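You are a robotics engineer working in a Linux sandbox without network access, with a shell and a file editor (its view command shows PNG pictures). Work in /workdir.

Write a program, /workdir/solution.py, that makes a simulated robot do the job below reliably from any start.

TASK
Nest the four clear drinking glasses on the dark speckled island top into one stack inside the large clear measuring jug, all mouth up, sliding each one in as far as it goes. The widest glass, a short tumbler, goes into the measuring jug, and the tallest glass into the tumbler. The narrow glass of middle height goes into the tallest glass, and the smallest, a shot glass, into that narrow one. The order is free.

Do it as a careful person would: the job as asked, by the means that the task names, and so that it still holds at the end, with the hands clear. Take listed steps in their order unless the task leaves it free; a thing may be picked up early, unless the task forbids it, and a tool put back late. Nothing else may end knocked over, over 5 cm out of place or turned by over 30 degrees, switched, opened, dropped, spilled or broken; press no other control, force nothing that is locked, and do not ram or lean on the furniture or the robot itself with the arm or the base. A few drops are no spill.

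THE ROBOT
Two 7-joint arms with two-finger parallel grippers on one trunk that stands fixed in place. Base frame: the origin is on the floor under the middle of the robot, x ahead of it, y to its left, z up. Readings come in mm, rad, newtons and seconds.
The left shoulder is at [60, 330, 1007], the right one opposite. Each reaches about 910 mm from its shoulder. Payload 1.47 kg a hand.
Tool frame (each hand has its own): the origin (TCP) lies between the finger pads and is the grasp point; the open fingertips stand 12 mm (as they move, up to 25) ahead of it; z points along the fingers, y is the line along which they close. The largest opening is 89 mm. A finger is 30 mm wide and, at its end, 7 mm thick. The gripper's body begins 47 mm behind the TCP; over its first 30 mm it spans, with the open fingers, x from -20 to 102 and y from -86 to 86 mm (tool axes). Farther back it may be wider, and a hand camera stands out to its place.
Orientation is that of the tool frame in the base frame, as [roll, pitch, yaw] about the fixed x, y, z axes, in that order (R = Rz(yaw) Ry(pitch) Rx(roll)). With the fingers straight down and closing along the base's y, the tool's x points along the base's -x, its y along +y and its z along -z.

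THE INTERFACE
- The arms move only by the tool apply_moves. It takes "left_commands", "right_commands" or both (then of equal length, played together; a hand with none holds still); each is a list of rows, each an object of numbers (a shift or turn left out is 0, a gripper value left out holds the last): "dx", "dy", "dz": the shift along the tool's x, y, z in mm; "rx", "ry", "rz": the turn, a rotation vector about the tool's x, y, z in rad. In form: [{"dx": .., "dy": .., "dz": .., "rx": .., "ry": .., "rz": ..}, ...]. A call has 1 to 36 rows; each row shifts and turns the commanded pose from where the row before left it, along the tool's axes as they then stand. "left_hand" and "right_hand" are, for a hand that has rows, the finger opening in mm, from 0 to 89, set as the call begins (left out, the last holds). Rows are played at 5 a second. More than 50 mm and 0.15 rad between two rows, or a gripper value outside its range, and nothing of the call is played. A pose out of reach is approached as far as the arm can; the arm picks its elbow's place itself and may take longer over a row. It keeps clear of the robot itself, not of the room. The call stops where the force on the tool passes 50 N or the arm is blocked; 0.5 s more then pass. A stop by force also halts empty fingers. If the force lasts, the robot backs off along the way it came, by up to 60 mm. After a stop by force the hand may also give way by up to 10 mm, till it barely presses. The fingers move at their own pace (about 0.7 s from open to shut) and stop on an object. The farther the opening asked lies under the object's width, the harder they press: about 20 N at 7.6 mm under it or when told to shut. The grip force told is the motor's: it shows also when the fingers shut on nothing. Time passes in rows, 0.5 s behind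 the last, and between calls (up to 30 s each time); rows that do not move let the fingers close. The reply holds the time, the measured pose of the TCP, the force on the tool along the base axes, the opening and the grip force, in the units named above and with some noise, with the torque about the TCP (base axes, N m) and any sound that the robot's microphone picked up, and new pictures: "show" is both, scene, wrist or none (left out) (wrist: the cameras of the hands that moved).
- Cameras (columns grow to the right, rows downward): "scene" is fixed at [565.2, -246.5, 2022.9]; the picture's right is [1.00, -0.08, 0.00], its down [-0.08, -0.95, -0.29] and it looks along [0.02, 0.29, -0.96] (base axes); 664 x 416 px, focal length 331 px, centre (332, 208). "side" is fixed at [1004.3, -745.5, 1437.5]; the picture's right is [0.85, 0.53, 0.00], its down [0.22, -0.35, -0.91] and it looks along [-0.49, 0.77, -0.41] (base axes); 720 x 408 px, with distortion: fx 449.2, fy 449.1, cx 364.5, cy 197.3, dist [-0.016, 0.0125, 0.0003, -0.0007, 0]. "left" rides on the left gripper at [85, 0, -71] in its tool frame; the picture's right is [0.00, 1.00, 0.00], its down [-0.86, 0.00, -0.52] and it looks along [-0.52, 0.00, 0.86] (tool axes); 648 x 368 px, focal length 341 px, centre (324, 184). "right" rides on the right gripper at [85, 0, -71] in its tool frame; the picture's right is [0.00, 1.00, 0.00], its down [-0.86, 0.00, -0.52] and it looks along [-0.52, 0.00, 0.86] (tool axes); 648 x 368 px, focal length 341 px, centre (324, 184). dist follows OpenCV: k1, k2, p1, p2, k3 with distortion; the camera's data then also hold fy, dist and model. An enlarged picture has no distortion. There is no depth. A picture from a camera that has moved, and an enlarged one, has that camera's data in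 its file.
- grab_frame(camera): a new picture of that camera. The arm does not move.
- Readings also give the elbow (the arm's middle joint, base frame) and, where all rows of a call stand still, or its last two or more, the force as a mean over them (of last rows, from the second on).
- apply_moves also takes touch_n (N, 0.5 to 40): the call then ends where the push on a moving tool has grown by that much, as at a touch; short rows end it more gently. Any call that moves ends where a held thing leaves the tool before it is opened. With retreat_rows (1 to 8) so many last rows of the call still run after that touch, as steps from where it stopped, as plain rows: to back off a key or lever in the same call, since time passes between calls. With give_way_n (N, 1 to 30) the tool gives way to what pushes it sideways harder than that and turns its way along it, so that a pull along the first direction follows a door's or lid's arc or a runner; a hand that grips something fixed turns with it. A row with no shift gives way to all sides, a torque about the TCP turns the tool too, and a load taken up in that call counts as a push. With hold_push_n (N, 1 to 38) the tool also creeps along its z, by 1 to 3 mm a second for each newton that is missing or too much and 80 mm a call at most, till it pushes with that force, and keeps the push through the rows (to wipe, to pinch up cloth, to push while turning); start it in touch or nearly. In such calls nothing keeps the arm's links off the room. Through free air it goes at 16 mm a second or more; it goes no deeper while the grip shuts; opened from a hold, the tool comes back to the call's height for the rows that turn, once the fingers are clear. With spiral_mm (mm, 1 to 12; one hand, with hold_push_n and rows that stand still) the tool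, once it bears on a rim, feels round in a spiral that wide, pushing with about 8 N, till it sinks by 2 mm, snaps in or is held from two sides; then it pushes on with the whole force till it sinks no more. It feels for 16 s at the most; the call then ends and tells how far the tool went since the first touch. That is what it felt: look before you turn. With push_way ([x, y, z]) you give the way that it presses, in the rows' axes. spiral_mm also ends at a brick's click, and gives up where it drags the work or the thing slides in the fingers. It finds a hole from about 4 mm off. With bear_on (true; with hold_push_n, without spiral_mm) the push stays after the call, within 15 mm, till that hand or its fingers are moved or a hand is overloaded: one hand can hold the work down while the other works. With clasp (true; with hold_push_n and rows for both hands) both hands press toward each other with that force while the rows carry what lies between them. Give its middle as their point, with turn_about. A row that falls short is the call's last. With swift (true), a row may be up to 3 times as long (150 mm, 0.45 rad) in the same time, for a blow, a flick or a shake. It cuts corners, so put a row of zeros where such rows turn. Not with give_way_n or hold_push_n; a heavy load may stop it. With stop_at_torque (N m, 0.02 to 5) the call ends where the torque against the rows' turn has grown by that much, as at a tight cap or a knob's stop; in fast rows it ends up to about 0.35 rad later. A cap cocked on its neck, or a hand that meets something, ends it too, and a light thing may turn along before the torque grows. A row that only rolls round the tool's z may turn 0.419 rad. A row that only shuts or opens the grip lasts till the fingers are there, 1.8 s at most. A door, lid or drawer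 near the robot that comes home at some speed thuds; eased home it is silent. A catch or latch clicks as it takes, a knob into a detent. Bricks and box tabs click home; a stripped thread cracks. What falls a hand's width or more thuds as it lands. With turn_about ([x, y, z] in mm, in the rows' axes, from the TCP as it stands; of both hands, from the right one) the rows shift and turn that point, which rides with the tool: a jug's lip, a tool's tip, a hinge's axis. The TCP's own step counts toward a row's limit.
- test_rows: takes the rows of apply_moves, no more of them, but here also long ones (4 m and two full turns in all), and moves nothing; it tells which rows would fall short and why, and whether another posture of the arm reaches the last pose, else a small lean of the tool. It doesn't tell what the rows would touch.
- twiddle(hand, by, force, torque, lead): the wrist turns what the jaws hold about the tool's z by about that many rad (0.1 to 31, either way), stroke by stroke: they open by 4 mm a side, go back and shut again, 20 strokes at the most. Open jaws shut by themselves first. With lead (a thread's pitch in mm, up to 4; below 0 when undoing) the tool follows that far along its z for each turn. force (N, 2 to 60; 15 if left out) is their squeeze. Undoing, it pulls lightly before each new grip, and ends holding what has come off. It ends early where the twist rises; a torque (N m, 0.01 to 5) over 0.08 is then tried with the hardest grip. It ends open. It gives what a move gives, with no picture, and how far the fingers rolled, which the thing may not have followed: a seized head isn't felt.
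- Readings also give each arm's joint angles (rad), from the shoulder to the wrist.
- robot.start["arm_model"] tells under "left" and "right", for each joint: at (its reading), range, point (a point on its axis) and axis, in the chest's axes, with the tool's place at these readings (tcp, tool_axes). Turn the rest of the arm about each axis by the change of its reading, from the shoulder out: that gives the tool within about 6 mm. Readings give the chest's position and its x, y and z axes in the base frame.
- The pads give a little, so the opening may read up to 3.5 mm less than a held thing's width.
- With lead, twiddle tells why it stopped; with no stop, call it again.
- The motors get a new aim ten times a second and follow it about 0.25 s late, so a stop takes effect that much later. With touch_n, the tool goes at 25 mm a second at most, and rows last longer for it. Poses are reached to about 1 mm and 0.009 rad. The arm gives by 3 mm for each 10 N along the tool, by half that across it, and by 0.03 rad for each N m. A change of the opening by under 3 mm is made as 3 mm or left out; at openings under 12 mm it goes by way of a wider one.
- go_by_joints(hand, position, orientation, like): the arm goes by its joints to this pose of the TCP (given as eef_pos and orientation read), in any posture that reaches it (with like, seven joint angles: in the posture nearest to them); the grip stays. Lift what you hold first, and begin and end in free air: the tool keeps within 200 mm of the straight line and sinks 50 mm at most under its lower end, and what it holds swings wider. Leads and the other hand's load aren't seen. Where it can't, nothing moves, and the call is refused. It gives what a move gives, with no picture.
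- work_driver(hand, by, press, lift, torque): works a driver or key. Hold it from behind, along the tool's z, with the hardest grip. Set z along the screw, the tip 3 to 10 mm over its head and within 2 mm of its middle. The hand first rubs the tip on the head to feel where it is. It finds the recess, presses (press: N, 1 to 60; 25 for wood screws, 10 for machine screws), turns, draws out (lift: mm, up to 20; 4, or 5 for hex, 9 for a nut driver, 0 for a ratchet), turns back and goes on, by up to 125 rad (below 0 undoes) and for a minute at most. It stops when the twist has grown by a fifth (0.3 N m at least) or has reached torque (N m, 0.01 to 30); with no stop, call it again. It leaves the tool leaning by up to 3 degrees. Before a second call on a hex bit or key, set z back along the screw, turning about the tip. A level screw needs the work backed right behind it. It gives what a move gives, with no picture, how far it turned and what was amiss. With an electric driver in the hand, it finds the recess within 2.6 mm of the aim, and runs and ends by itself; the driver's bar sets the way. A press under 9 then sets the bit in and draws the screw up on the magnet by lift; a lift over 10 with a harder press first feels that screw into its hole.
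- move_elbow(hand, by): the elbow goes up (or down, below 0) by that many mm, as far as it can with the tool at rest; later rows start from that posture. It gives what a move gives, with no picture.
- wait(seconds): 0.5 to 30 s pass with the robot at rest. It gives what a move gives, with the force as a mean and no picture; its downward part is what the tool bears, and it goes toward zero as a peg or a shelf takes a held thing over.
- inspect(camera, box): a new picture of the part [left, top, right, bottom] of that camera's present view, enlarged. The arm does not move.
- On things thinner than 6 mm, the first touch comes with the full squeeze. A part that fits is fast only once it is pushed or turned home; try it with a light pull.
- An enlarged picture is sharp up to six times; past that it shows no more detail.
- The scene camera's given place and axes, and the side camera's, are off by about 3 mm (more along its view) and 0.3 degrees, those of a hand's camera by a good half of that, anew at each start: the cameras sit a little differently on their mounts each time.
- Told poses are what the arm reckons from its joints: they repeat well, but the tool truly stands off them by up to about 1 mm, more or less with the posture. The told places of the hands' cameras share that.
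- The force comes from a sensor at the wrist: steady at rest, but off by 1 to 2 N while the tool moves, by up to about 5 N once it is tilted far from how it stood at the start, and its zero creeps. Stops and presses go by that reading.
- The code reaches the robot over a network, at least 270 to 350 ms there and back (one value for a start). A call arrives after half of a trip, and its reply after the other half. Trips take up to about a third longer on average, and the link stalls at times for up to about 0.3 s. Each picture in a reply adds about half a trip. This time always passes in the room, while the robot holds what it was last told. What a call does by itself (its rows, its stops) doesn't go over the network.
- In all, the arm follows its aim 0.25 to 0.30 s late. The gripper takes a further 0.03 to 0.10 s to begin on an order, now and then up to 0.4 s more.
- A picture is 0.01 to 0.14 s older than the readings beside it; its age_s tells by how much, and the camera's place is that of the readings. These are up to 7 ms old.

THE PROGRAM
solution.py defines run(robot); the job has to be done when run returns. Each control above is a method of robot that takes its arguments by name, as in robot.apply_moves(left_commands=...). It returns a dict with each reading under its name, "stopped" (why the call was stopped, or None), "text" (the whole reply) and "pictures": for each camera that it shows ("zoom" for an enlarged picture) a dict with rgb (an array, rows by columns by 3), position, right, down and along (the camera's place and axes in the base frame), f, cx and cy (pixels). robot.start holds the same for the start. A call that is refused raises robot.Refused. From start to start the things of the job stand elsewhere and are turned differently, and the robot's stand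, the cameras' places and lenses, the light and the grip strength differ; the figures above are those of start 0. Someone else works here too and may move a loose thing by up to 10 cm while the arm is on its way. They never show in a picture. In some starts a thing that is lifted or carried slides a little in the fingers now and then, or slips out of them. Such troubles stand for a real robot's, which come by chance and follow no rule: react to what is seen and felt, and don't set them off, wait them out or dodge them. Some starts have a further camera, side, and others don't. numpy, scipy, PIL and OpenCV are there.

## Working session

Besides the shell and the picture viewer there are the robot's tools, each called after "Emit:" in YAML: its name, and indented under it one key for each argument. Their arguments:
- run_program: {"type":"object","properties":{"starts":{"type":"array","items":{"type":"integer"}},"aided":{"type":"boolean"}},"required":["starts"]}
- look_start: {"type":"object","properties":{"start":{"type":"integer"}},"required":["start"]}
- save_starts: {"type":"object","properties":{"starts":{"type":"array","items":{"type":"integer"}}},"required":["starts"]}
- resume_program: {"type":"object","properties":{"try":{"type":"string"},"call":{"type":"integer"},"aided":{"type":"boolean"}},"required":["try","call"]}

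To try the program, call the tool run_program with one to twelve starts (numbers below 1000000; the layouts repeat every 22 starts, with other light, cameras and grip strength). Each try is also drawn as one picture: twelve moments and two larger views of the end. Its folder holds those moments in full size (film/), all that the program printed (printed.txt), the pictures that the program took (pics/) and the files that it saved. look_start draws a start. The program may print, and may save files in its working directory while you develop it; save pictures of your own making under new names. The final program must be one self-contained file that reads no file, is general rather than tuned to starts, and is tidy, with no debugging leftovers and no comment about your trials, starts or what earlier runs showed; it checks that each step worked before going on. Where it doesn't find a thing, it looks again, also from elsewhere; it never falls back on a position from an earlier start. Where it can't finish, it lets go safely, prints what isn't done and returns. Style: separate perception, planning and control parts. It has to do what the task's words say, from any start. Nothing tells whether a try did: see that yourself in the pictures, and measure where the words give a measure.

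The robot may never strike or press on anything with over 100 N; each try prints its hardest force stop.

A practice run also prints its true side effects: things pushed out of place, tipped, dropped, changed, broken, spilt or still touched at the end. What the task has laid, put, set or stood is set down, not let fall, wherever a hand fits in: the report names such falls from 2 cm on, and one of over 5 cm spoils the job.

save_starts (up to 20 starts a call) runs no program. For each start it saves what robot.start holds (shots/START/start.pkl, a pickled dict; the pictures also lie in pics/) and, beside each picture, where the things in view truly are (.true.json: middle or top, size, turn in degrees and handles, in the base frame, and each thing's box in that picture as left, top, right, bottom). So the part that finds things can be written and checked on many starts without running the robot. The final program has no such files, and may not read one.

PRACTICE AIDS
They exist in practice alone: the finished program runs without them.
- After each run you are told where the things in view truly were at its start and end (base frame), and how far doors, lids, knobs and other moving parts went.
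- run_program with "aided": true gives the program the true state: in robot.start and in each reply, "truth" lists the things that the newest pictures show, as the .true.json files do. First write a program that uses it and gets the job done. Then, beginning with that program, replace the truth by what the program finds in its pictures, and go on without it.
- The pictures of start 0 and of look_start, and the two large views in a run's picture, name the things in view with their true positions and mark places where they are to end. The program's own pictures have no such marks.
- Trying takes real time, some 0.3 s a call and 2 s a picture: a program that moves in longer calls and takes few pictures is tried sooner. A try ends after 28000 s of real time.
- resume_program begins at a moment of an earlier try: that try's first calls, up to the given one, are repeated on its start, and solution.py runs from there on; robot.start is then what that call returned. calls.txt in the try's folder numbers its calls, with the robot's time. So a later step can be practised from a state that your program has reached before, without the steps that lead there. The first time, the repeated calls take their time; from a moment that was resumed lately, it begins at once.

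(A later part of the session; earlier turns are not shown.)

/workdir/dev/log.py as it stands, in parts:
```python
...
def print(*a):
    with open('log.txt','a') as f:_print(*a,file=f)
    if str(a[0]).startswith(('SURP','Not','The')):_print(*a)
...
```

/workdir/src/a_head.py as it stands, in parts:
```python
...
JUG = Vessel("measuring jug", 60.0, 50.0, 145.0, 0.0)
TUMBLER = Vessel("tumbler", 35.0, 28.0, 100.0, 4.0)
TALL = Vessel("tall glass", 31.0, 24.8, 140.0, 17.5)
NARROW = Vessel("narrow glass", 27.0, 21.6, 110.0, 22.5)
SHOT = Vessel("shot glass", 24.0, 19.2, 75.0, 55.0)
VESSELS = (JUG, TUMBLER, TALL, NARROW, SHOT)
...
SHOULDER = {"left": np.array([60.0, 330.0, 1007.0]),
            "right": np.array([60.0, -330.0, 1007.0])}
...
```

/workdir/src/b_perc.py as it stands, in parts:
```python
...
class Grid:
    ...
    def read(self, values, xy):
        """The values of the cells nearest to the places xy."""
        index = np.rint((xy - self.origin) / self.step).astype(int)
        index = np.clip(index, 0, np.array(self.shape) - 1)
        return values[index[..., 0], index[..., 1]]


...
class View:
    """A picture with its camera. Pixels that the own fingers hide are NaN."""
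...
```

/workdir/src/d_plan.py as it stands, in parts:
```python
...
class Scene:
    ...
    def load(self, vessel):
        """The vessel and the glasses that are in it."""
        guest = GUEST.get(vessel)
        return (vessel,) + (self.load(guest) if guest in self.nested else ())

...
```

```bash
cd /workdir; sed -e 's/ q\[[^]]*\]//' -e 's/  */ /g' runs/012_start9/log.txt | grep -v "look_at\|overview\|set_gap" | cut -c1-230
```

```text
 5 t 5.6 survey/park l [ 320. 548.4 1259.8] gap 88.7/0 F[0.1 0.2 0.4]
 6 t 9.5 survey/park r [ 320.1 -548.2 1260. ] gap 88.7/0 F[-0.1 0.3 -0.1]
 7 t 12.8 swing/go l [ 414.8 415.9 1260.3] gap 88.7/0 F[0.4 1.1 0.7]
 9 t 15.7 swing/go l [ 424.1 310.9 1260.6] gap 88.7/0 F[0.9 1.7 0.9]
 11 t 19.2 swing/go l [ 505.5 257.8 1260.6] gap 88.7/0 F[0.6 1.7 0.8]
 13 t 23.1 swing/go l [ 474. 150. 1260.4] gap 88.7/0 F[0.7 1.6 0.9]
 15 t 27.1 use/park l [ 321.7 547.7 1260.4] gap 88.7/0 F[0. 0.5 0.2]
 16 t 29.2 swing/go r [ 426.7 -420.3 1260.3] gap 88.7/0 F[ 0. 0.2 -0.2]
 18 t 32.2 swing/go r [ 436.2 -313.3 1259.7] gap 88.7/0 F[0.1 0.3 0.1]
 20 t 36.5 swing/go r [ 744.9 -274.6 1263.2] gap 88.7/0 F[ 0. 0.1 -0.2]
 22 t 40.9 swing/go r [ 629.9 -248.9 1258.5] gap 88.7/0 F[-0.1 0.3 0. ]
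 24 t 45.3 swing/go r [ 726. -164.9 1261. ] gap 88.7/0 F[-0.2 0.4 -0.3]
 26 t 49.6 swing/go r [ 602. -135.6 1259.2] gap 88.7/0 F[-0.1 0.3 -0.1]
MOVE right measuring jug[713 -62] L19 s-1 sk0,-8 c119 $12 cpu 14
 29 t 65.7 swing/go r [ 586.7 -265.3 1151.7] gap 31.9/0 F[ 0.2 -0.1 -0.6]
 30 t 66.9 travel/go r [ 587.1 -265.2 1108.2] gap 31.9/0 F[ 0. 0.2 -0.5]
 31 t 68.5 travel/go r [ 732.9 -230.8 1108.8] gap 31.9/0 F[-0.1 -0.2 0.4]
 32 t 69.8 travel/feel r [ 732.8 -230.4 1103.3] gap 31.9/0 F[-0.2 0.3 -0.2]
 33 t 70.8 take/view r [ 732.8 -230.3 1103.2] gap 31.9/0 F[-0.2 0.3 -0.4]
 find_jug [ 733.3 -171.6] true [ 735. -171.] err [-1.7 -0.6]
 34 t 73.0 take/feel r [ 745.4 -228.3 1076.2] gap 31.9/0 F[ 0. 0.2 -0.4]
 35 t 75.0 take/feel r [ 744.5 -228.5 1047.5] gap 31.9/0 F[0. 0.1 0. ]
 38 t 79.4 take/go r [ 741.9 -229.2 1060.8] gap 6.1/28 F[-0.1 0.2 -1.5] HELD [ 2.5 -11.2 -3. ] tilt 3
 39 t 80.5 travel/go r [ 742. -229.2 1060.7] gap 6.1/27 F[ 0.3 0. -1.8] HELD [ 2.4 -11.2 -2.9] tilt 3
 40 t 82.2 travel/go r [ 722.8 -120.7 1062.9] gap 6.1/27 F[-0.7 -0.3 -2.6] HELD [ 3.3 -8.9 -3.1] tilt 3
 41 t 84.8 stand/feel r [ 722.9 -119.9 1052. ] gap 6.1/27 F[ 0. 0.2 -1.5] HELD [ 2.6 -7.4 -2.2] tilt 2 STOP touch
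 43 t 88.2 check_placed/go r [ 723.1 -119.4 1111.8] gap 18.0/0 F[ 0.1 0.2 -0.3]
 44 t 89.3 check_placed/view r [ 723.1 -119.5 1112.5] gap 18.0/0 F[ 0. 0. -0.4]
 find_jug [715. -72.1] true [717. -70.] err [-2. -2.1]
 45 t 90.9 co/withdraw r [ 723.1 -119.9 1146.6] gap 18.0/0 F[0.2 0.1 0.1]
 46 t 93.1 co/withdraw r [ 584.9 -177.7 1153.6] gap 18.0/0 F[-0.1 0.2 0.1]
MOVE right shot glass[534 -2] L52 s0 sk0,0 c35 $13 cpu 15
 48 t 97.1 swing/go r [ 738.2 -221.4 1162.3] gap 70.5/0 F[-0.2 1. 0.1]
 49 t 98.5 travel/go r [ 738.7 -222.3 1105.4] gap 70.5/0 F[ 0.4 0.1 -0.7]
 50 t100.3 travel/go r [ 886.5 -198.6 1105.8] gap 70.5/0 F[ 0.3 0.3 -0.5]
 51 t104.1 travel/feel r [ 887.4 -198.6 1030.9] gap 70.5/0 F[ 0.2 0.2 -0.2]
 52 t105.1 take/view r [ 887.4 -198.4 1030.7] gap 70.5/0 F[ 0.1 0.2 -0.3]
 find_rim [ 918.7 -195.6 973.3] true [ 920. -196. 975.5] err [-1.3 0.4 -2.2]
 53 t107.7 take/feel r [ 914.2 -197. 1005. ] gap 70.5/0 F[ 0. 0.4 -0.1]
 54 t109.4 take/feel r [ 914.9 -197.2 985.3] gap 70.5/0 F[-0.2 0.2 -0.4]
 57 t113.9 take/go r [ 911.9 -197.5 1002.5] gap 46.4/28 F[ 0. 0.6 -1.5] HELD [-0.3 -0.3 1. ] tilt 0
 58 t115.6 travel/go r [ 910.8 -196.6 1088.8] gap 46.4/28 F[-0.3 0.4 -1.7] HELD [-0.2 -0.2 0.7] tilt 0
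 59 t120.0 travel/go r [ 529.7 -6.8 1149. ] gap 46.4/28 F[-0.2 0.5 -1.6] HELD [ 0.5 -0.7 0.5] tilt 0
 60 t127.6 travel/feel r [ 531.1 -6.8 1004.6] gap 46.4/28 F[-0.5 0.3 -0.8] HELD [ 0.2 -0.4 0.9] tilt 0
 61 t130.9 stand/feel r [531.1 -6.3 986.4] gap 46.4/28 F[ 0.3 0.4 -0.2] HELD [-0.1 -0.9 1.1] tilt 0 STOP touch
 63 t135.0 check_placed/go r [ 530.1 -6.2 1034. ] gap 56.3/0 F[ 0. 0.1 -0.5]
 64 t136.1 check_placed/view r [ 530.1 -6. 1034. ] gap 56.3/0 F[ 0. 0.1 -0.6]
 find_rim [535. -3.1 973.7] true [535. -4. 975.5] err [-0. 0.9 -1.8]
 65 t138.1 co/withdraw r [ 530. -5.1 1163. ] gap 56.3/0 F[ 0. 0.3 -0.5]
 66 t139.1 co/withdraw r [ 530.6 -6.1 1161.6] gap 56.3/0 F[-0.2 0.1 -0.2]
MOVE right measuring jug[ 735 -171] L22 s1 sk0,8 c69 $11 cpu 15
 68 t142.8 swing/go r [ 541.2 -77.1 1152.9] gap 31.6/0 F[-0.2 0.3 0. ]
 69 t144.8 travel/go r [ 541.4 -77.2 1108.9] gap 31.6/0 F[-0.2 0. -0.2]
 70 t146.6 travel/go r [ 682. -21.5 1107.2] gap 31.6/0 F[ 0.2 -0.5 -0.5]
 71 t148.4 travel/feel r [ 681.8 -21.4 1104.2] gap 31.6/0 F[-0.1 0. -0.1]
 72 t149.4 take/view r [ 681.8 -21.3 1104.4] gap 31.6/0 F[-0.1 0.2 -0.3]
 find_jug [714.6 -69.2] true [717. -70.] err [-2.4 0.8]
 73 t151.6 take/feel r [ 691.2 -17.5 1076.1] gap 31.6/0 F[-0.2 -0.4 -0.1]
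 74 t153.8 take/feel r [ 691.7 -17.5 1048.5] gap 31.6/0 F[-0.1 -0.1 -0.1]
 77 t158.1 take/go r [ 689.1 -17.4 1061.7] gap 6.4/28 F[-0.2 0.1 -2. ] HELD [ 1.5 7.1 -2.6] tilt 2
 78 t159.1 travel/go r [ 689.3 -17.9 1061.8] gap 6.4/27 F[-0.3 0.1 -1.9] HELD [ 1.6 7.7 -2.7] tilt 2
 79 t160.9 travel/go r [ 710.1 -118.3 1062.6] gap 6.4/28 F[ 0.3 0.3 -1.7] HELD [ 1.5 7. -2.5] tilt 2
 80 t163.6 stand/feel r [ 710.4 -118.1 1051.5] gap 6.4/28 F[-0.2 0.3 -0.8] HELD [ 1.8 5.7 -2.4] tilt 2 STOP touch
 82 t167.0 check_placed/go r [ 710.5 -118.4 1111.2] gap 18.0/0 F[-0.1 0.4 -0.4]
 83 t168.1 check_placed/view r [ 710.5 -118.5 1112.2] gap 18.0/0 F[-0.3 0.1 -0.4]
 find_jug [ 732.6 -163.8] true [ 735. -165.] err [-2.4 1.2]
 84 t169.5 co/withdraw r [ 710.2 -118.3 1153.2] gap 18.0/0 F[-0.1 0.3 -0.4]
 85 t171.7 co/withdraw r [ 564.7 -152.4 1153.1] gap 18.0/0 F[-0.2 -0.1 -0.1]
MOVE left shot glass L10 s0 sk0,0 c65 $10 cpu 16
 86 t175.2 use/park r [ 322.2 -547.5 1260.3] gap 18.0/0 F[-0.3 -0.1 -0.3]
 88 t180.9 swing/go l [ 420.4 76.7 1161.1] gap 70.8/0 F[0. 0.2 0.1]
 89 t182.1 travel/go l [ 420.8 76.9 1105.8] gap 70.8/0 F[0.1 0.3 0.3]
 90 t184.3 travel/go l [ 528.4 1.8 1105.6] gap 70.8/0 F[0. 0.1 0.1]
 91 t189.1 travel/feel l [ 527.8 -1. 1030. ] gap 70.8/0 F[-0.1 0.3 -0.2]
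 92 t190.1 take/view l [ 527.9 -0.8 1030.2] gap 70.8/0 F[0.1 0.3 0.2]
 find_rim [536.6 -4.4 980.1] true [535. -4. 975.5] err [ 1.6 -0.4 4.6]
 93 t192.3 take/feel l [ 532.2 -2.7 1003.4] gap 70.8/0 F[0. 0.4 0.4]
 94 t193.9 take/feel l [532.3 -2.1 986.2] gap 70.8/0 F[0.1 0.1 0.7]
 97 t198.5 take/go l [ 530.4 -1.1 1001.4] gap 46.1/28 F[ 0.1 0.2 -0.8] HELD [1.3 0.5 0.4] tilt 0
 98 t200.5 travel/go l [ 530. 0.2 1146.4] gap 46.1/27 F[ 0. 0.3 -1.1] HELD [ 1. -0.1 0.4] tilt 0
 99 t204.1 travel/go l [ 480.8 364.3 1145.8] gap 46.1/28 F[ 0. 0.1 -0.6] HELD [ 0.4 -0.5 0. ] tilt 0
100 t206.5 travel/feel l [ 479.5 363.1 1112.4] gap 45.5/28 F[-0.1 0.5 -0.9] HELD [0.8 0.6 0.4] tilt 0
101 t207.5 nest/view l [ 479.4 363.1 1112.6] gap 45.5/28 F[ 0. 0.5 -0.8] HELD [0.9 0.6 0.2] tilt 0
 find_rim [ 538.2 367.8 1014.8] true [ 538. 368. 1010.] err [ 0.2 -0.2 4.8]
 find_held_rim None true [ 483. 364. 1101.5] err None
102 t209.3 nest/go l [ 534.2 367.7 1105.9] gap 45.5/29 F[ 0. 0.5 -0.2] HELD [1. 0. 0.9] tilt 0
103 t210.4 nest/view l [ 534.2 367.4 1105.7] gap 45.5/28 F[ 0.2 0.1 -0.7] HELD [1.1 0.3 0.1] tilt 0
104 t213.0 nest/feel l [ 534.7 367.7 1066.3] gap 45.5/28 F[ 0. 0.2 -0.2] HELD [0.5 0.1 0.5] tilt 0
105 t217.1 nest/feel l [ 534.4 367.8 1042.6] gap 45.5/28 F[ 0.7 -0.2 0.6] HELD [ 0.8 -0.1 0.2] tilt 0 STOP touch
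short 1.5 True
107 t220.3 check_placed/go l [ 533.7 367.3 1092.2] gap 56.8/0 F[0. 0.5 0.3]
108 t221.3 check_placed/view l [ 533.6 367.2 1091.8] gap 56.8/0 F[-0.1 0.4 0.2]
 find_rim [ 546.8 368.3 1034. ] true [ 538. 368. 1016.5] err [ 8.8 0.3 17.5]
109 t222.9 co/withdraw l [ 533.8 367.6 1160.2] gap 56.8/0 F[0.2 0.1 0.3]
110 t224.3 co/withdraw l [ 499.4 363.7 1162.2] gap 56.8/0 F[0.4 0.3 0.6]
MOVE right tumbler L25 s0 sk0,0 c45 $12 cpu 17
111 t226.4 use/park l [ 319.1 548.7 1261. ] gap 56.8/0 F[0.1 0.3 0.5]
113 t233.3 swing/go r [ 482.8 53.5 1164.8] gap 88.4/0 F[-0.1 -0.3 0. ]
114 t234.5 travel/go r [ 481.7 52.7 1103.6] gap 88.7/0 F[-0.5 0.1 0. ]
115 t236.2 travel/go r [ 595. 153.6 1102.2] gap 88.4/0 F[-0.3 -0.2 -0.1]
116 t239.2 travel/feel r [ 595.3 153.2 1054. ] gap 88.4/0 F[-0.5 0. -0.1]
117 t240.2 take/view r [ 595.2 153.5 1053.7] gap 88.4/0 F[-0.5 0.1 -0.3]
 find_rim [606. 163.6 997.7] true [ 607. 164. 1000.] err [-1. -0.4 -2.3]
118 t242.6 take/feel r [ 605.5 162.3 1026.1] gap 88.4/0 F[-0.7 0. -0.2]
119 t244.0 take/feel r [ 605.8 163. 1014.3] gap 88.4/0 F[-0.4 0.2 0. ]
122 t248.1 take/go r [ 602.8 160.7 1028.3] gap 69.9/28 F[-0.5 0.2 -2.4] HELD [-0.9 0.8 0. ] tilt 1
123 t249.9 travel/go r [ 603.2 160.1 1140.6] gap 69.9/28 F[ 0.3 0. -2. ] HELD [-0.7 0.1 -0.3] tilt 1
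124 t253.4 travel/go r [ 679.8 -178.7 1174.8] gap 69.9/28 F[-0.6 0.3 -2. ] HELD [-0.5 0.4 -0.5] tilt 1
125 t254.5 nest/view r [ 679.9 -178.7 1174.4] gap 69.9/28 F[-0.4 0.3 -2.3] HELD [-0.6 0.4 -0.1] tilt 1
 find_jug [ 732.6 -165. ] true [ 735. -165.] err [-2.4 0. ]
 find_held_rim [ 680.4 -178.5 1157.3] true [ 681. -178. 1160.] err [-0.6 -0.5 -2.7]
126 t256.2 nest/go r [ 719.3 -169.6 1167.9] gap 69.9/28 F[-0.4 0.2 -2. ] HELD [-0.1 0.2 -0.6] tilt 0
127 t257.2 nest/view r [ 719.7 -169.5 1167.1] gap 69.9/28 F[-0.5 0.2 -2.2] HELD [-0.5 0.2 0.2] tilt 0
128 t259.2 nest/feel r [ 718.5 -168.8 1142.8] gap 69.9/28 F[-0.4 0.1 -2. ] HELD [-0.5 -0.5 -0.5] tilt 0
129 t263.4 nest/feel r [ 733.9 -165.4 1059.9] gap 69.9/28 F[-0.5 0.2 -2.1] HELD [-0.7 0.1 -0.6] tilt 1
130 t265.1 nest/feel r [ 734.9 -165.4 1042.8] gap 69.9/28 F[-0.6 0.2 -2.2] HELD [-0.7 0.1 -0.5] tilt 1
131 t268.3 nest/feel r [ 733.9 -165.7 1026.6] gap 69.9/27 F[-0.3 0.7 -1.6] HELD [-0.9 -0.5 -0.3] tilt 0 STOP touch
short 8.199999999999704 True
133 t271.4 check_placed/go r [ 733.6 -165.5 1069.8] gap 79.2/0 F[-0.4 0.2 -0.2]
134 t272.4 check_placed/view r [ 733.2 -165.5 1070.9] gap 79.2/0 F[-0.4 0.3 -0.2]
 find_rim [ 734.8 -164.5 1002.2] true [ 736. -165. 1004.] err [-1.2 0.5 -1.8]
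135 t274.3 co/withdraw r [ 733.2 -165.5 1163.9] gap 79.2/0 F[-0.3 0.1 -0.3]
136 t276.4 co/withdraw r [ 587.3 -202.4 1164.9] gap 79.2/0 F[-0.9 0.2 0.2]
MOVE right tall glass L28 s0 sk0,0 c128 $11 cpu 17
138 t280.2 swing/go r [ 532.1 -383.6 1157.5] gap 85.3/0 F[-0.6 0.3 0. ]
139 t281.5 travel/go r [ 531.9 -382.4 1105.6] gap 85.3/0 F[-0.4 0.1 0. ]
140 t282.6 travel/go r [ 530.8 -383.4 1104.6] gap 85.3/0 F[-0.4 0. -0.2]
141 t283.9 travel/feel r [ 531.1 -382.9 1095.1] gap 85.3/0 F[-0.5 0.2 0.1]
142 t284.9 take/view r [ 531.5 -383.1 1095.3] gap 85.3/0 F[-0.4 0.3 -0.1]
 find_rim [ 551.7 -385.6 1038.2] true [ 553. -386. 1040.] err [-1.3 0.4 -1.8]
143 t287.2 take/feel r [ 547.9 -385.7 1068.5] gap 85.3/0 F[-0.5 0.2 -0.2]
144 t289.1 take/feel r [ 548.3 -384.5 1047.1] gap 85.3/0 F[-0.2 0.3 -0.2]
147 t293.6 take/go r [ 544.8 -385.7 1062.2] gap 61.5/28 F[-0.5 0.2 -2.6] HELD [-0.6 -0.8 0.1] tilt 0
148 t295.6 travel/go r [ 544.8 -385.9 1208.4] gap 61.5/28 F[ 0. 0.1 -2.9] HELD [-0.6 -0.6 -0.1] tilt 0
149 t298.3 travel/go r [ 679.1 -179.9 1209.8] gap 61.5/28 F[-0.4 0.2 -2.1] HELD [ 0.1 -0.2 0.5] tilt 1
150 t299.3 nest/view r [ 678.7 -180.5 1209. ] gap 61.5/27 F[-0.4 0. -2.6] HELD [0.6 0.3 0.3] tilt 0
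 find_rim [ 733.9 -164.2 1003.6] true [ 736. -165. 1004.] err [-2.1 0.8 -0.4]
 find_held_rim [ 683.2 -179.3 1199.5] true [ 684. -179. 1202.] err [-0.8 -0.3 -2.5]
151 t301.1 nest/go r [ 713.4 -171. 1203.4] gap 61.5/28 F[-0.5 -0.1 -2.3] HELD [-0.4 -1.1 0.9] tilt 1
152 t302.3 nest/view r [ 713.4 -170.1 1202.2] gap 61.5/28 F[-0.4 0.1 -2.7] HELD [-0.4 -1. 0.1] tilt 1
153 t305.3 nest/feel r [ 730.2 -167.2 1158.9] gap 61.5/28 F[-0.5 0.1 -2.6] HELD [0.1 0. 0.4] tilt 0
154 t308.9 nest/feel r [ 731.5 -167.1 1093.8] gap 61.5/28 F[-0.4 0.1 -2.7] HELD [ 0.7 -0.2 0.5] tilt 0
155 t313.0 nest/feel r [ 730.6 -166.6 1068.2] gap 61.5/28 F[-0.5 0.3 -2. ] HELD [-0.5 -0.5 0.1] tilt 0 STOP touch
short -0.2999999999999545 True
157 t316.3 check_placed/go r [ 730.8 -167. 1120.4] gap 71.3/0 F[-0.3 0.2 -0.3]
158 t317.4 check_placed/view r [ 730.7 -167.1 1120.9] gap 71.3/0 F[-0.3 0.2 -0.3]
 find_rim [ 734.6 -165.3 1059.4] true [ 735. -166. 1061.] err [-0.4 0.7 -1.6]
159 t318.8 co/withdraw r [ 729.7 -166.8 1157. ] gap 71.3/0 F[ 0.1 0.5 -0.6]
160 t320.9 co/withdraw r [ 585.2 -203.2 1157.4] gap 71.3/0 F[-0.3 0.1 -0.1]
MOVE right narrow glass L49 s0 sk0,0 c104 $14 cpu 17
162 t325.4 swing/go r [ 438.3 220.9 1167.6] gap 77.1/0 F[-0.3 0. 0. ]
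163 t326.7 travel/go r [ 438.2 220.9 1122.7] gap 77.1/0 F[-0.3 0. -0.1]
164 t328.5 travel/go r [ 523. 344.5 1120.6] gap 77.1/0 F[ 0. 0.3 -0.4]
165 t331.5 travel/feel r [ 522.7 345.2 1065.3] gap 77.1/0 F[-0.5 -0.1 -0.2]
166 t332.5 take/view r [ 522.8 345.3 1065.9] gap 77.1/0 F[-0.3 0.1 -0.3]
 find_rim [ 538. 368.5 1002.9] true [ 538. 368. 1010.] err [ 0. 0.5 -7.1]
167 t334.9 take/feel r [ 534.6 363. 1039.7] gap 77.1/0 F[ 0. -0.1 -0.1]
168 t336.4 take/feel r [ 535.6 363.6 1026.7] gap 77.1/0 F[-0.5 0. -0.2]
171 t341.0 take/go r [ 533.8 360.8 1040.7] gap 53.1/28 F[-0.6 0. -3.3] HELD [0.5 0.3 0.1] tilt 1
172 t343.4 travel/go r [ 533.9 360.1 1137.5] gap 53.1/28 F[-0.6 0.1 -3.2] HELD [0.2 0.2 0.3] tilt 1
173 t349.4 travel/go r [ 676. -179.1 1205.6] gap 53.1/27 F[-0.7 0.1 -3. ] HELD [-0.7 -1.1 0.2] tilt 0
174 t350.5 nest/view r [ 676. -179.2 1205.7] gap 53.1/28 F[-0.6 -0.1 -3. ] HELD [-0.7 -1. 0.1] tilt 0
 find_rim [ 733.9 -164.6 1059.9] true [ 735. -166. 1061.] err [-1.1 1.4 -1.1]
 find_held_rim [ 681.3 -178. 1180.5] true [ 681. -179. 1189.] err [ 0.3 1. -8.5]
175 t352.5 nest/go r [ 730. -165.8 1198.6] gap 53.1/28 F[-0.8 -0.1 -3.1] HELD [ 0.4 -0.6 0.2] tilt 0
176 t353.5 nest/view r [ 729.9 -166. 1198.4] gap 53.1/28 F[-0.6 0. -3.1] HELD [-0.4 -0.2 0.4] tilt 0
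177 t358.7 nest/feel r [ 729.6 -166.2 1096. ] gap 53.1/28 F[-0.5 -0.9 -2. ] HELD [-0.1 -0.2 -0.2] tilt 0
178 t361.3 nest/feel r [ 729.2 -165.8 1084.1] gap 53.1/28 F[-0.7 -0.1 -1.7] HELD [ 0.2 -0.6 0.7] tilt 0 STOP touch
short 13.399999999999864 True
180 t365.1 check_placed/go r [ 729.5 -165.8 1128. ] gap 62.9/0 F[-0.7 0.1 -0.3]
181 t366.1 check_placed/view r [ 729.5 -165.8 1128.1] gap 62.9/0 F[-0.3 0.2 -0.3]
 find_rim [ 731.4 -167.1 1063.2] true [ 735. -165. 1050.] err [-3.6 -2.1 13.2]
182 t367.7 co/withdraw r [ 729.5 -165.7 1166.3] gap 62.9/0 F[-0.7 0. 0. ]
183 t369.3 co/withdraw r [ 625.5 -192.2 1165.8] gap 62.9/0 F[-0.2 -0.2 -0.5]
184 t372.4 <module>/park r [ 321.4 -548.4 1259.8] gap 62.9/0 F[-0.2 -0.1 -0.1]
```

View /workdir/runs/012_start9/film.png

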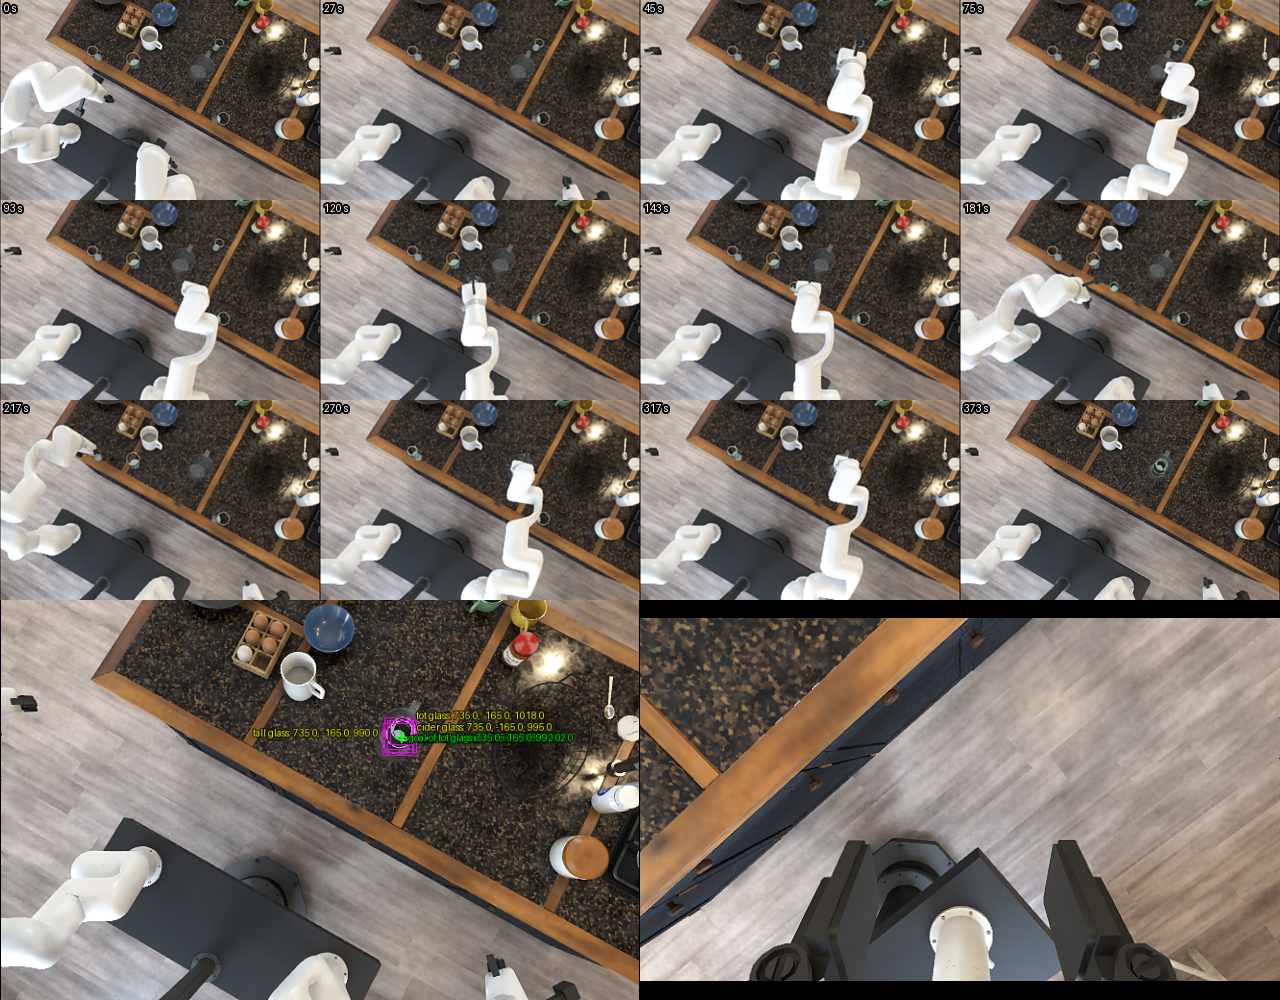

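```bash
cd /workdir && python - <<'E'
import pickle,glob
for f in sorted(glob.glob('runs/012_start9/p*_nest.pkl')+glob.glob('runs/012_start9/p*check*.pkl'))+sorted(glob.glob('runs/00[78]*/*.pkl')):
    d=pickle.load(open(f,'rb'));t=d['truth']
    print(f[5:],[(k[:3],t[k]['centre'],t[k]['yaw'],t[k]['tilt']) for k in ('tumbler','tall glass','cider glass','tot glass') if k in t])
E
cat dev/e6.py; grep -n "T \|yaw" runs/008_start35/printed.txt | cut -c1-200 | tail -40
```

```text
012_start9/p044_check_placed.pkl [('tum', [607.0, 164.0, 950.0], 170.0, 0), ('tal', [553.0, -386.0, 970.0], -59.0, 0), ('cid', [538.0, 368.0, 955.0], -78.0, 0), ('tot', [920.0, -196.0, 938.0], 122.0, 0)]
012_start9/p064_check_placed.pkl [('tum', [607.0, 164.0, 950.0], 170.0, 0), ('tal', [553.0, -386.0, 970.0], -59.0, 0), ('cid', [538.0, 368.0, 955.0], -78.0, 0), ('tot', [535.0, -4.0, 938.0], 147.0, 0)]
012_start9/p083_check_placed.pkl [('tum', [607.0, 164.0, 950.0], 170.0, 0), ('tal', [553.0, -386.0, 970.0], -59.0, 0), ('cid', [538.0, 368.0, 955.0], -78.0, 0), ('tot', [535.0, -4.0, 938.0], 147.0, 0)]
012_start9/p101_nest.pkl [('tum', [607.0, 164.0, 950.0], 170.0, 0), ('tal', [553.0, -386.0, 970.0], -59.0, 0), ('cid', [538.0, 368.0, 955.0], -78.0, 0), ('tot', [483.0, 364.0, 1064.0], -173.0, 0)]
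012_start9/p103_nest.pkl [('tum', [607.0, 164.0, 950.0], 170.0, 0), ('tal', [553.0, -386.0, 970.0], -59.0, 0), ('cid', [538.0, 368.0, 955.0], -78.0, 0), ('tot', [538.0, 368.0, 1057.0], -174.0, 0)]
012_start9/p108_check_placed.pkl [('tum', [607.0, 164.0, 950.0], 170.0, 0), ('tal', [553.0, -386.0, 970.0], -59.0, 0), ('cid', [538.0, 368.0, 955.0], -78.0, 0), ('tot', [538.0, 368.0, 979.0], 173.0, 0)]
012_start9/p125_nest.pkl [('tum', [681.0, -178.0, 1110.0], 142.0, 1), ('tal', [553.0, -386.0, 970.0], -59.0, 0), ('cid', [538.0, 368.0, 955.0], -78.0, 0), ('tot', [538.0, 368.0, 979.0], 173.0, 0)]
012_start9/p127_nest.pkl [('tum', [721.0, -169.0, 1103.0], 142.0, 0), ('tal', [553.0, -386.0, 970.0], -59.0, 0), ('cid', [538.0, 368.0, 955.0], -78.0, 0), ('tot', [538.0, 368.0, 979.0], 173.0, 0)]
012_start9/p134_check_placed.pkl [('tum', [736.0, -165.0, 954.0], 143.0, 0), ('tal', [553.0, -386.0, 970.0], -59.0, 0), ('cid', [538.0, 368.0, 955.0], -78.0, 0), ('tot', [538.0, 368.0, 979.0], 173.0, 0)]
012_start9/p150_nest.pkl [('tum', [736.0, -165.0, 954.0], 143.0, 0), ('tal', [684.0, -179.0, 1132.0], -40.0, 0), ('cid', [538.0, 368.0, 955.0], -78.0, 0), ('tot', [538.0, 368.0, 979.0], 173.0, 0)]
012_start9/p152_nest.pkl [('tum', [736.0, -165.0, 954.0], 143.0, 0), ('tal', [718.0, -170.0, 1125.0], -39.0, 1), ('cid', [538.0, 368.0, 955.0], -78.0, 0), ('tot', [538.0, 368.0, 979.0], 173.0, 0)]
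012_start9/p158_check_placed.pkl [('tum', [736.0, -167.0, 954.0], 143.0, 0), ('tal', [735.0, -166.0, 991.0], -39.0, 1), ('cid', [538.0, 368.0, 955.0], -78.0, 0), ('tot', [538.0, 368.0, 979.0], 173.0, 0)]
012_start9/p174_nest.pkl [('tum', [736.0, -167.0, 954.0], 143.0, 0), ('tal', [735.0, -166.0, 991.0], -39.0, 1), ('cid', [681.0, -179.0, 1134.0], -120.0, 0), ('tot', [681.0, -179.0, 1158.0], 130.0, 0)]
012_start9/p176_nest.pkl [('tum', [736.0, -167.0, 954.0], 143.0, 0), ('tal', [735.0, -166.0, 991.0], -39.0, 1), ('cid', [735.0, -165.0, 1127.0], -120.0, 0), ('tot', [735.0, -165.0, 1151.0], 130.0, 0)]
012_start9/p181_check_placed.pkl [('tum', [735.0, -166.0, 954.0], 143.0, 0), ('tal', [735.0, -165.0, 990.0], -40.0, 0), ('cid', [735.0, -165.0, 995.0], -116.0, 0), ('tot', [735.0, -165.0, 1018.0], 134.0, 0)]
007_start13/cider_in.pkl [('tum', [591.0, 190.0, 950.0], -29.0, 0), ('tal', [592.0, 189.0, 987.0], -40.0, 1), ('cid', [559.0, 332.0, 955.0], -80.0, 0), ('tot', [886.0, -142.0, 938.0], 53.0, 0)]
007_start13/cider_over.pkl [('tum', [591.0, 190.0, 950.0], -29.0, 0), ('tal', [592.0, 189.0, 987.0], -40.0, 1), ('cid', [559.0, 332.0, 955.0], -80.0, 0), ('tot', [886.0, -142.0, 938.0], 53.0, 0)]
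007_start13/jug_far.pkl [('tum', [591.0, 190.0, 950.0], -29.0, 0), ('tal', [592.0, 189.0, 987.0], -40.0, 1), ('cid', [559.0, 332.0, 955.0], -80.0, 0), ('tot', [687.0, 39.0, 938.0], 30.0, 0)]
007_start13/jug_held.pkl [('tum', [591.0, 190.0, 950.0], -29.0, 0), ('tal', [592.0, 189.0, 987.0], -40.0, 1), ('cid', [559.0, 332.0, 955.0], -80.0, 0), ('tot', [687.0, 39.0, 938.0], 30.0, 0)]
007_start13/jug_near.pkl [('tum', [591.0, 190.0, 950.0], -29.0, 0), ('tal', [592.0, 189.0, 987.0], -40.0, 1), ('cid', [559.0, 332.0, 955.0], -80.0, 0), ('tot', [687.0, 39.0, 938.0], 30.0, 0)]
007_start13/tall_over.pkl [('tum', [592.0, 190.0, 950.0], -29.0, 0), ('tal', [591.0, 190.0, 1085.0], -40.0, 0), ('cid', [559.0, 333.0, 955.0], -80.0, 0), ('tot', [886.0, -142.0, 938.0], 53.0, 0)]
007_start13/tot_far.pkl [('tum', [591.0, 190.0, 950.0], -29.0, 0), ('tal', [592.0, 189.0, 987.0], -40.0, 1), ('cid', [559.0, 332.0, 955.0], -80.0, 0), ('tot', [886.0, -142.0, 938.0], 53.0, 0)]
007_start13/tot_grip.pkl [('tum', [591.0, 190.0, 950.0], -29.0, 0), ('tal', [592.0, 189.0, 987.0], -40.0, 1), ('cid', [559.0, 332.0, 955.0], -80.0, 0), ('tot', [887.0, -143.0, 938.0], 52.0, 1)]
007_start13/tot_in.pkl [('tum', [591.0, 190.0, 950.0], -29.0, 0), ('tal', [592.0, 189.0, 987.0], -40.0, 1), ('cid', [559.0, 332.0, 955.0], -80.0, 0), ('tot', [687.0, 39.0, 938.0], 30.0, 0)]
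007_start13/tot_in_grip.pkl [('tum', [591.0, 190.0, 950.0], -29.0, 0), ('tal', [592.0, 189.0, 987.0], -40.0, 1), ('cid', [559.0, 332.0, 955.0], -80.0, 0), ('tot', [687.0, 39.0, 938.0], 30.0, 0)]
007_start13/tot_near.pkl [('tum', [591.0, 190.0, 950.0], -29.0, 0), ('tal', [592.0, 189.0, 987.0], -40.0, 1), ('cid', [559.0, 332.0, 955.0], -80.0, 0), ('tot', [886.0, -142.0, 938.0], 53.0, 0)]
008_start35/cider_in.pkl [('tum', [592.0, 190.0, 950.0], -29.0, 0), ('tal', [605.0, 12.0, 970.0], -40.0, 0), ('cid', [605.0, 12.0, 978.0], -81.0, 0), ('tot', [886.0, -142.0, 938.0], 53.0, 0)]
008_start35/tot_in.pkl [('tum', [592.0, 190.0, 950.0], -29.0, 0), ('tal', [605.0, 12.0, 970.0], -40.0, 0), ('cid', [605.0, 12.0, 977.0], -81.0, 0), ('tot', [605.0, 12.0, 1015.0], 51.0, 1)]
008_start35/tot_over.pkl [('tum', [592.0, 190.0, 950.0], -29.0, 0), ('tal', [605.0, 12.0, 970.0], -40.0, 0), ('cid', [605.0, 12.0, 978.0], -81.0, 0), ('tot', [604.0, 12.0, 1104.0], 52.0, 1)]
def run(robot):
    import os
    st=int(os.getcwd().split('start')[-1])
    b=B(robot);h='left'
    say=b.say;b.say=lambda *a:None
    def T(n,cam='scene'):
        b.upd(robot.grab_frame(camera=cam));t=b.truth[n];print('   T',n,t['centre'],t['tilt'],t['foot_top_z'],t['yaw']);return np.array(t['centre'][:2]),t['foot_top_z'][1]
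    def F(h,t):
        r=b.upd(robot.wait(seconds=0.6));print(t,r[h+'_eef_pos'],r[h+'_mean force'],r[h+'_finger_gap'],r[h+'_grip_force'])
    def hover(h,n,R,gap):
        p=np.array(b.truth[n]['centre'][:2]);top=b.truth[n]['foot_top_z'][1]
        for i in range(3):
            b.move(h,[*p,top+45],R,gap=gap);p2,top=T(n,h)
            if np.linalg.norm(p2-p)<2:break
            p=p2
        return p2,top
    R=toolR(-20,0)
    b.upd(robot.go_by_joints(hand=h,position=[480,200,1200],orientation=eul(R)))
    if st==13:
        p,top=hover(h,'tall glass',R,89)
        b.move(h,[*p,top+5],R);b.grip(h,0);b.move(h,[*p,top+30],R)
        b.move(h,[560,90,1160],R);q,t2=T('tumbler',h);b.move(h,[*q,1160],R);q,t2=T('tumbler',h);b.move(h,[*q,1160],R)
        for a in (0,4,8,11,15,20,25,29,38,47):
            Ra=toolR(-20+a,0)
            b.move(h,[*q,1085],Ra,step=20);b.move(h,[*q,1045],Ra,step=2,touch_n=4);F(h,'touch %d'%a);T('tall glass',h);print(b.truth['tumbler']['yaw'])
            b.move(h,[*q,1085],Ra,step=10)
    if st==35:
        b.upd(robot.go_by_joints(hand='right',position=[450,-300,1200],orientation=eul(toolR(10,0))))
        p,top=hover(h,'cider glass',R,89)
        Rp=toolR(-20,20)
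        b.move(h,[*p,top+12],Rp);b.grip(h,0);b.move(h,[*p,1180],Rp);q,t2=T('tall glass');b.move(h,[*q,1180],Rp);q,t2=T('tall glass',h);b.move(h,[*q,1180],Rp)
        b.move(h,[*q,1040],Rp,step=5,touch_n=4);F(h,'touch');T('cider glass',h);b.grip(h,80);T('cider glass',h);b.move(h,[*q,1130],Rp);b.pic(h,'cider_in');b.move(h,[450,330,1200],R)
        h='right'
        p,top=T('tot glass');az=np.degrees(np.arctan2(p[1]+330,p[0]-60));R2=toolR(az,50)
        p,top=hover(h,'tot glass',R2,89)
        b.move(h,[*p,top+8],R2);b.grip(h,0);b.move(h,[*p,top+80],R2);b.move(h,[650,-120,1150],R2);b.move(h,[*q,1150],R2);q,t2=T('cider glass',h);b.move(h,[*q,1150],R2);b.pic(h,'tot_over')
        b.move(h,[*q,1040],R2,step=5,touch_n=4);F(h,'touch');T('tot glass',h);r=b.grip(h,80);print(r['text']);T('tot glass',h);b.move(h,[*(q-[20,0]),1100],R2);b.pic(h,'tot_in');T('cider glass',h)
    if st==57:
        for g,depth in ((25,7),(29,7),(34,7),(42,7),(30,16),(40,16)):
            p,top=hover(h,'cider glass',R,12)
            b.move(h,[*p,top+25-depth],R,step=8);b.grip(h,g);b.move(h,[*p,top+30-depth],R,step=5);F(h,'lift %d %d'%(g,depth));T('cider glass',h)
            b.upd(robot.wait(seconds=8));T('cider glass',h)
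            r=b.upd(robot.apply_moves(left_commands=[{'dz':-10},{'dz':10},{'dz':-10},{'dz':10},{'dx':30},{'dx':-30},{'dy':30},{'dy':-30}]));print(r['stopped']);T('cider glass',h)
            b.move(h,[*p,top+25-depth],R,step=5);b.grip(h,12)
1:   T cider glass [559.0, 333.0, 955.0] 0 [900.0, 1010.0] -80.0
2:   T tall glass [605.0, 12.0, 970.0] 0 [900.0, 1040.0] -40.0
3:   T tall glass [605.0, 12.0, 970.0] 0 [900.0, 1040.0] -40.0
6:   T cider glass [605.0, 12.0, 999.0] 0 [944.0, 1054.0] -80.0
7:   T cider glass [605.0, 12.0, 978.0] 0 [923.0, 1033.0] -81.0
8:   T tot glass [886.0, -142.0, 938.0] 0 [900.0, 975.0] 53.0
9:   T tot glass [886.0, -142.0, 938.0] 0 [900.0, 975.0] 53.0
10:   T cider glass [605.0, 12.0, 978.0] 0 [923.0, 1033.0] -81.0
13:   T tot glass [605.0, 12.0, 1021.0] 1 [983.0, 1059.0] 52.0
36:   T tot glass [605.0, 12.0, 1015.0] 1 [977.0, 1053.0] 51.0
37:   T cider glass [605.0, 12.0, 977.0] 0 [922.0, 1032.0] -81.0
```

```bash
cd /workdir && grep -v STOP runs/008_start13/printed.txt | cut -c1-150; cat start0/pics/000_scene.json | head -50; ls start0 start0/pics; python - <<'E'
import json
print(json.load(open('/workdir/shots/3/pics/000_scene.true.json')))
E
```

```text
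   T tall glass [605.0, 12.0, 970.0] 0 [900.0, 1040.0] -40.0
   T tumbler [592.0, 190.0, 950.0] 0 [900.0, 1000.0] -29.0
   T tumbler [592.0, 190.0, 950.0] 0 [900.0, 1000.0] -29.0
touch 0 [591.8, 189.7, 1063.4] [0.14, -0.17, -2.48] 61.6 27.4
   T tall glass [592.0, 189.0, 987.0] 1 [917.0, 1058.0] -40.0
-29.0
touch 4 [592.4, 190.0, 1063.6] [-0.47, -0.03, -2.61] 61.6 28.1
   T tall glass [593.0, 190.0, 987.0] 0 [917.0, 1058.0] -36.0
-29.0
touch 8 [592.2, 190.2, 1063.7] [-0.21, 0.56, -2.76] 61.6 27.7
   T tall glass [592.0, 190.0, 988.0] 0 [917.0, 1058.0] -32.0
-29.0
touch 11 [592.1, 189.6, 1064.1] [-0.38, 0.39, -2.88] 61.6 28.3
   T tall glass [592.0, 189.0, 988.0] 1 [917.0, 1058.0] -29.0
-29.0
touch 15 [591.7, 189.8, 1063.9] [-0.11, 0.23, -2.67] 61.6 27.3
   T tall glass [592.0, 190.0, 988.0] 1 [917.0, 1058.0] -25.0
-29.0
touch 20 [592.3, 190.0, 1063.9] [-0.19, 0.09, -2.95] 61.6 28.1
   T tall glass [592.0, 190.0, 988.0] 1 [917.0, 1058.0] -20.0
-29.0
touch 25 [591.9, 190.2, 1063.9] [-0.35, -0.03, -2.67] 61.6 27.7
   T tall glass [592.0, 190.0, 988.0] 1 [917.0, 1058.0] -15.0
-29.0
touch 29 [592.2, 189.6, 1063.7] [-0.08, -0.01, -2.71] 61.6 27.8
   T tall glass [592.0, 189.0, 987.0] 1 [917.0, 1058.0] -11.0
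-27.0
touch 38 [592.2, 189.8, 1063.9] [-0.56, 0.03, -2.76] 61.6 27.5
   T tall glass [592.0, 189.0, 988.0] 1 [917.0, 1058.0] -2.0
-27.0
touch 47 [592.4, 189.7, 1064.1] [-0.04, 0.04, -2.54] 61.6 27.5
   T tall glass [592.0, 190.0, 988.0] 1 [917.0, 1058.0] 7.0
-27.0
{"position": [565.2, -246.5, 2022.9], "right": [0.9965, -0.0833, 0.0], "down": [-0.0798, -0.9539, -0.2895], "along": [0.0241, 0.2885, -0.9572], "f": 330.6, "cx": 332.0, "cy": 208.0, "age_s": 0.117}start0:
pics

start0/pics:
000_left.json
000_left.png
000_right.json
000_right.png
000_scene.json
000_scene.png
000_side.json
000_side.png
{'time_s': 0.0, 'things': [{'name': 'tumbler', 'centre': [516.0, 269.0, 950.0], 'size': [70.0, 67.0, 100.0], 'yaw': -111.0, 'tilt': 0, 'foot_top_z': [900.0, 1000.0], 'box': [251, 213, 287, 250]}, {'name': 'measuring jug', 'top': [612.0, 0.0, 904.0], 'size': [72.0, 72.0], 'yaw': 0.0}, {'name': 'tall glass', 'centre': [537.0, -252.0, 970.0], 'size': [62.0, 59.0, 140.0], 'yaw': -14.0, 'tilt': 0, 'foot_top_z': [900.0, 1040.0], 'box': [489, 149, 537, 198]}, {'name': 'tumbler', 'top': [516.0, 269.0, 908.0], 'size': [40.0, 40.0], 'yaw': -111.0}, {'name': 'cider glass', 'centre': [542.0, 486.0, 955.0], 'size': [54.0, 51.0, 110.0], 'yaw': 176.0, 'tilt': 0, 'foot_top_z': [900.0, 1010.0], 'box': [144, 225, 184, 260]}, {'name': 'tall glass', 'top': [537.0, -252.0, 908.0], 'size': [35.0, 35.0], 'yaw': -14.0}, {'name': 'tot glass', 'centre': [727.0, -110.0, 938.0], 'size': [48.0, 46.0, 75.0], 'yaw': -19.0, 'tilt': 0, 'foot_top_z': [900.0, 975.0], 'box': [409, 99, 434, 131]}, {'name': 'cider glass', 'top': [542.0, 486.0, 908.0], 'size': [30.0, 30.0], 'yaw': 176.0}, {'name': 'measuring jug', 'centre': [627.0, 0.0, 972.0], 'size': [173.0, 120.0, 145.0], 'yaw': 0.0, 'tilt': 0, 'foot_top_z': [900.0,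 1045.0], 'handles': [[707.0, 0.0, 980.0]], 'box': [360, 113, 420, 199]}]}
```

```bash
cd /workdir && cat > dev/pk.py <<'E'
import sys,time,pickle,glob,os
exec(''.join(open('/workdir/src/'+f).read() for f in('a_head.py','b_perc.py','c_perc2.py','d_plan.py')))
np.set_printoptions(precision=1,suppress=True,linewidth=200)
NM={JUG:'measuring jug',TUMBLER:'tumbler',TALL:'tall glass',NARROW:'cider glass',SHOT:'tot glass'}
BY={v.name:v for v in VESSELS}
def load(f):
    d=pickle.load(open(f,'rb'));p=d['pic'];p['rgb']=cv2.imdecode(p['rgb'],1);h=d['hand'];s=d['state'];tool=None
    if h in SHOULDER:tool=(np.array(s[h+'_eef_pos']),Rotation.from_euler('xyz',s[h+'_orientation']).as_matrix(),s[h+'_finger_gap'])
    d['tool']=tool;d['view']=View(p,tool);return d
def trim(d,v):
    t=d['truth']
    if v is JUG:return np.r_[t['measuring jug top']['top'][:2],1045]
    t=t[NM[v]];return np.r_[t['centre'][:2],t['centre'][2]+v.height/2]
def sheet(fs,n=2,scale=1,out='/workdir/v/a.png'):
    ims=[load(f)['pic']['rgb'][...,::-1] if isinstance(f,str) else f for f in fs];ims+=[ims[0]*0]*(-len(ims)%n)
    cv2.imwrite(out,cv2.resize(np.vstack([np.hstack(ims[i:i+n]) for i in range(0,len(ims),n)]),None,fx=scale,fy=scale,interpolation=cv2.INTER_AREA))
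if __name__=='__main__':sheet(sys.argv[1:])
E
python dev/pk.py runs/012_start9/p{101,108,166,174,176,181}*
```

```text
(no output)
```

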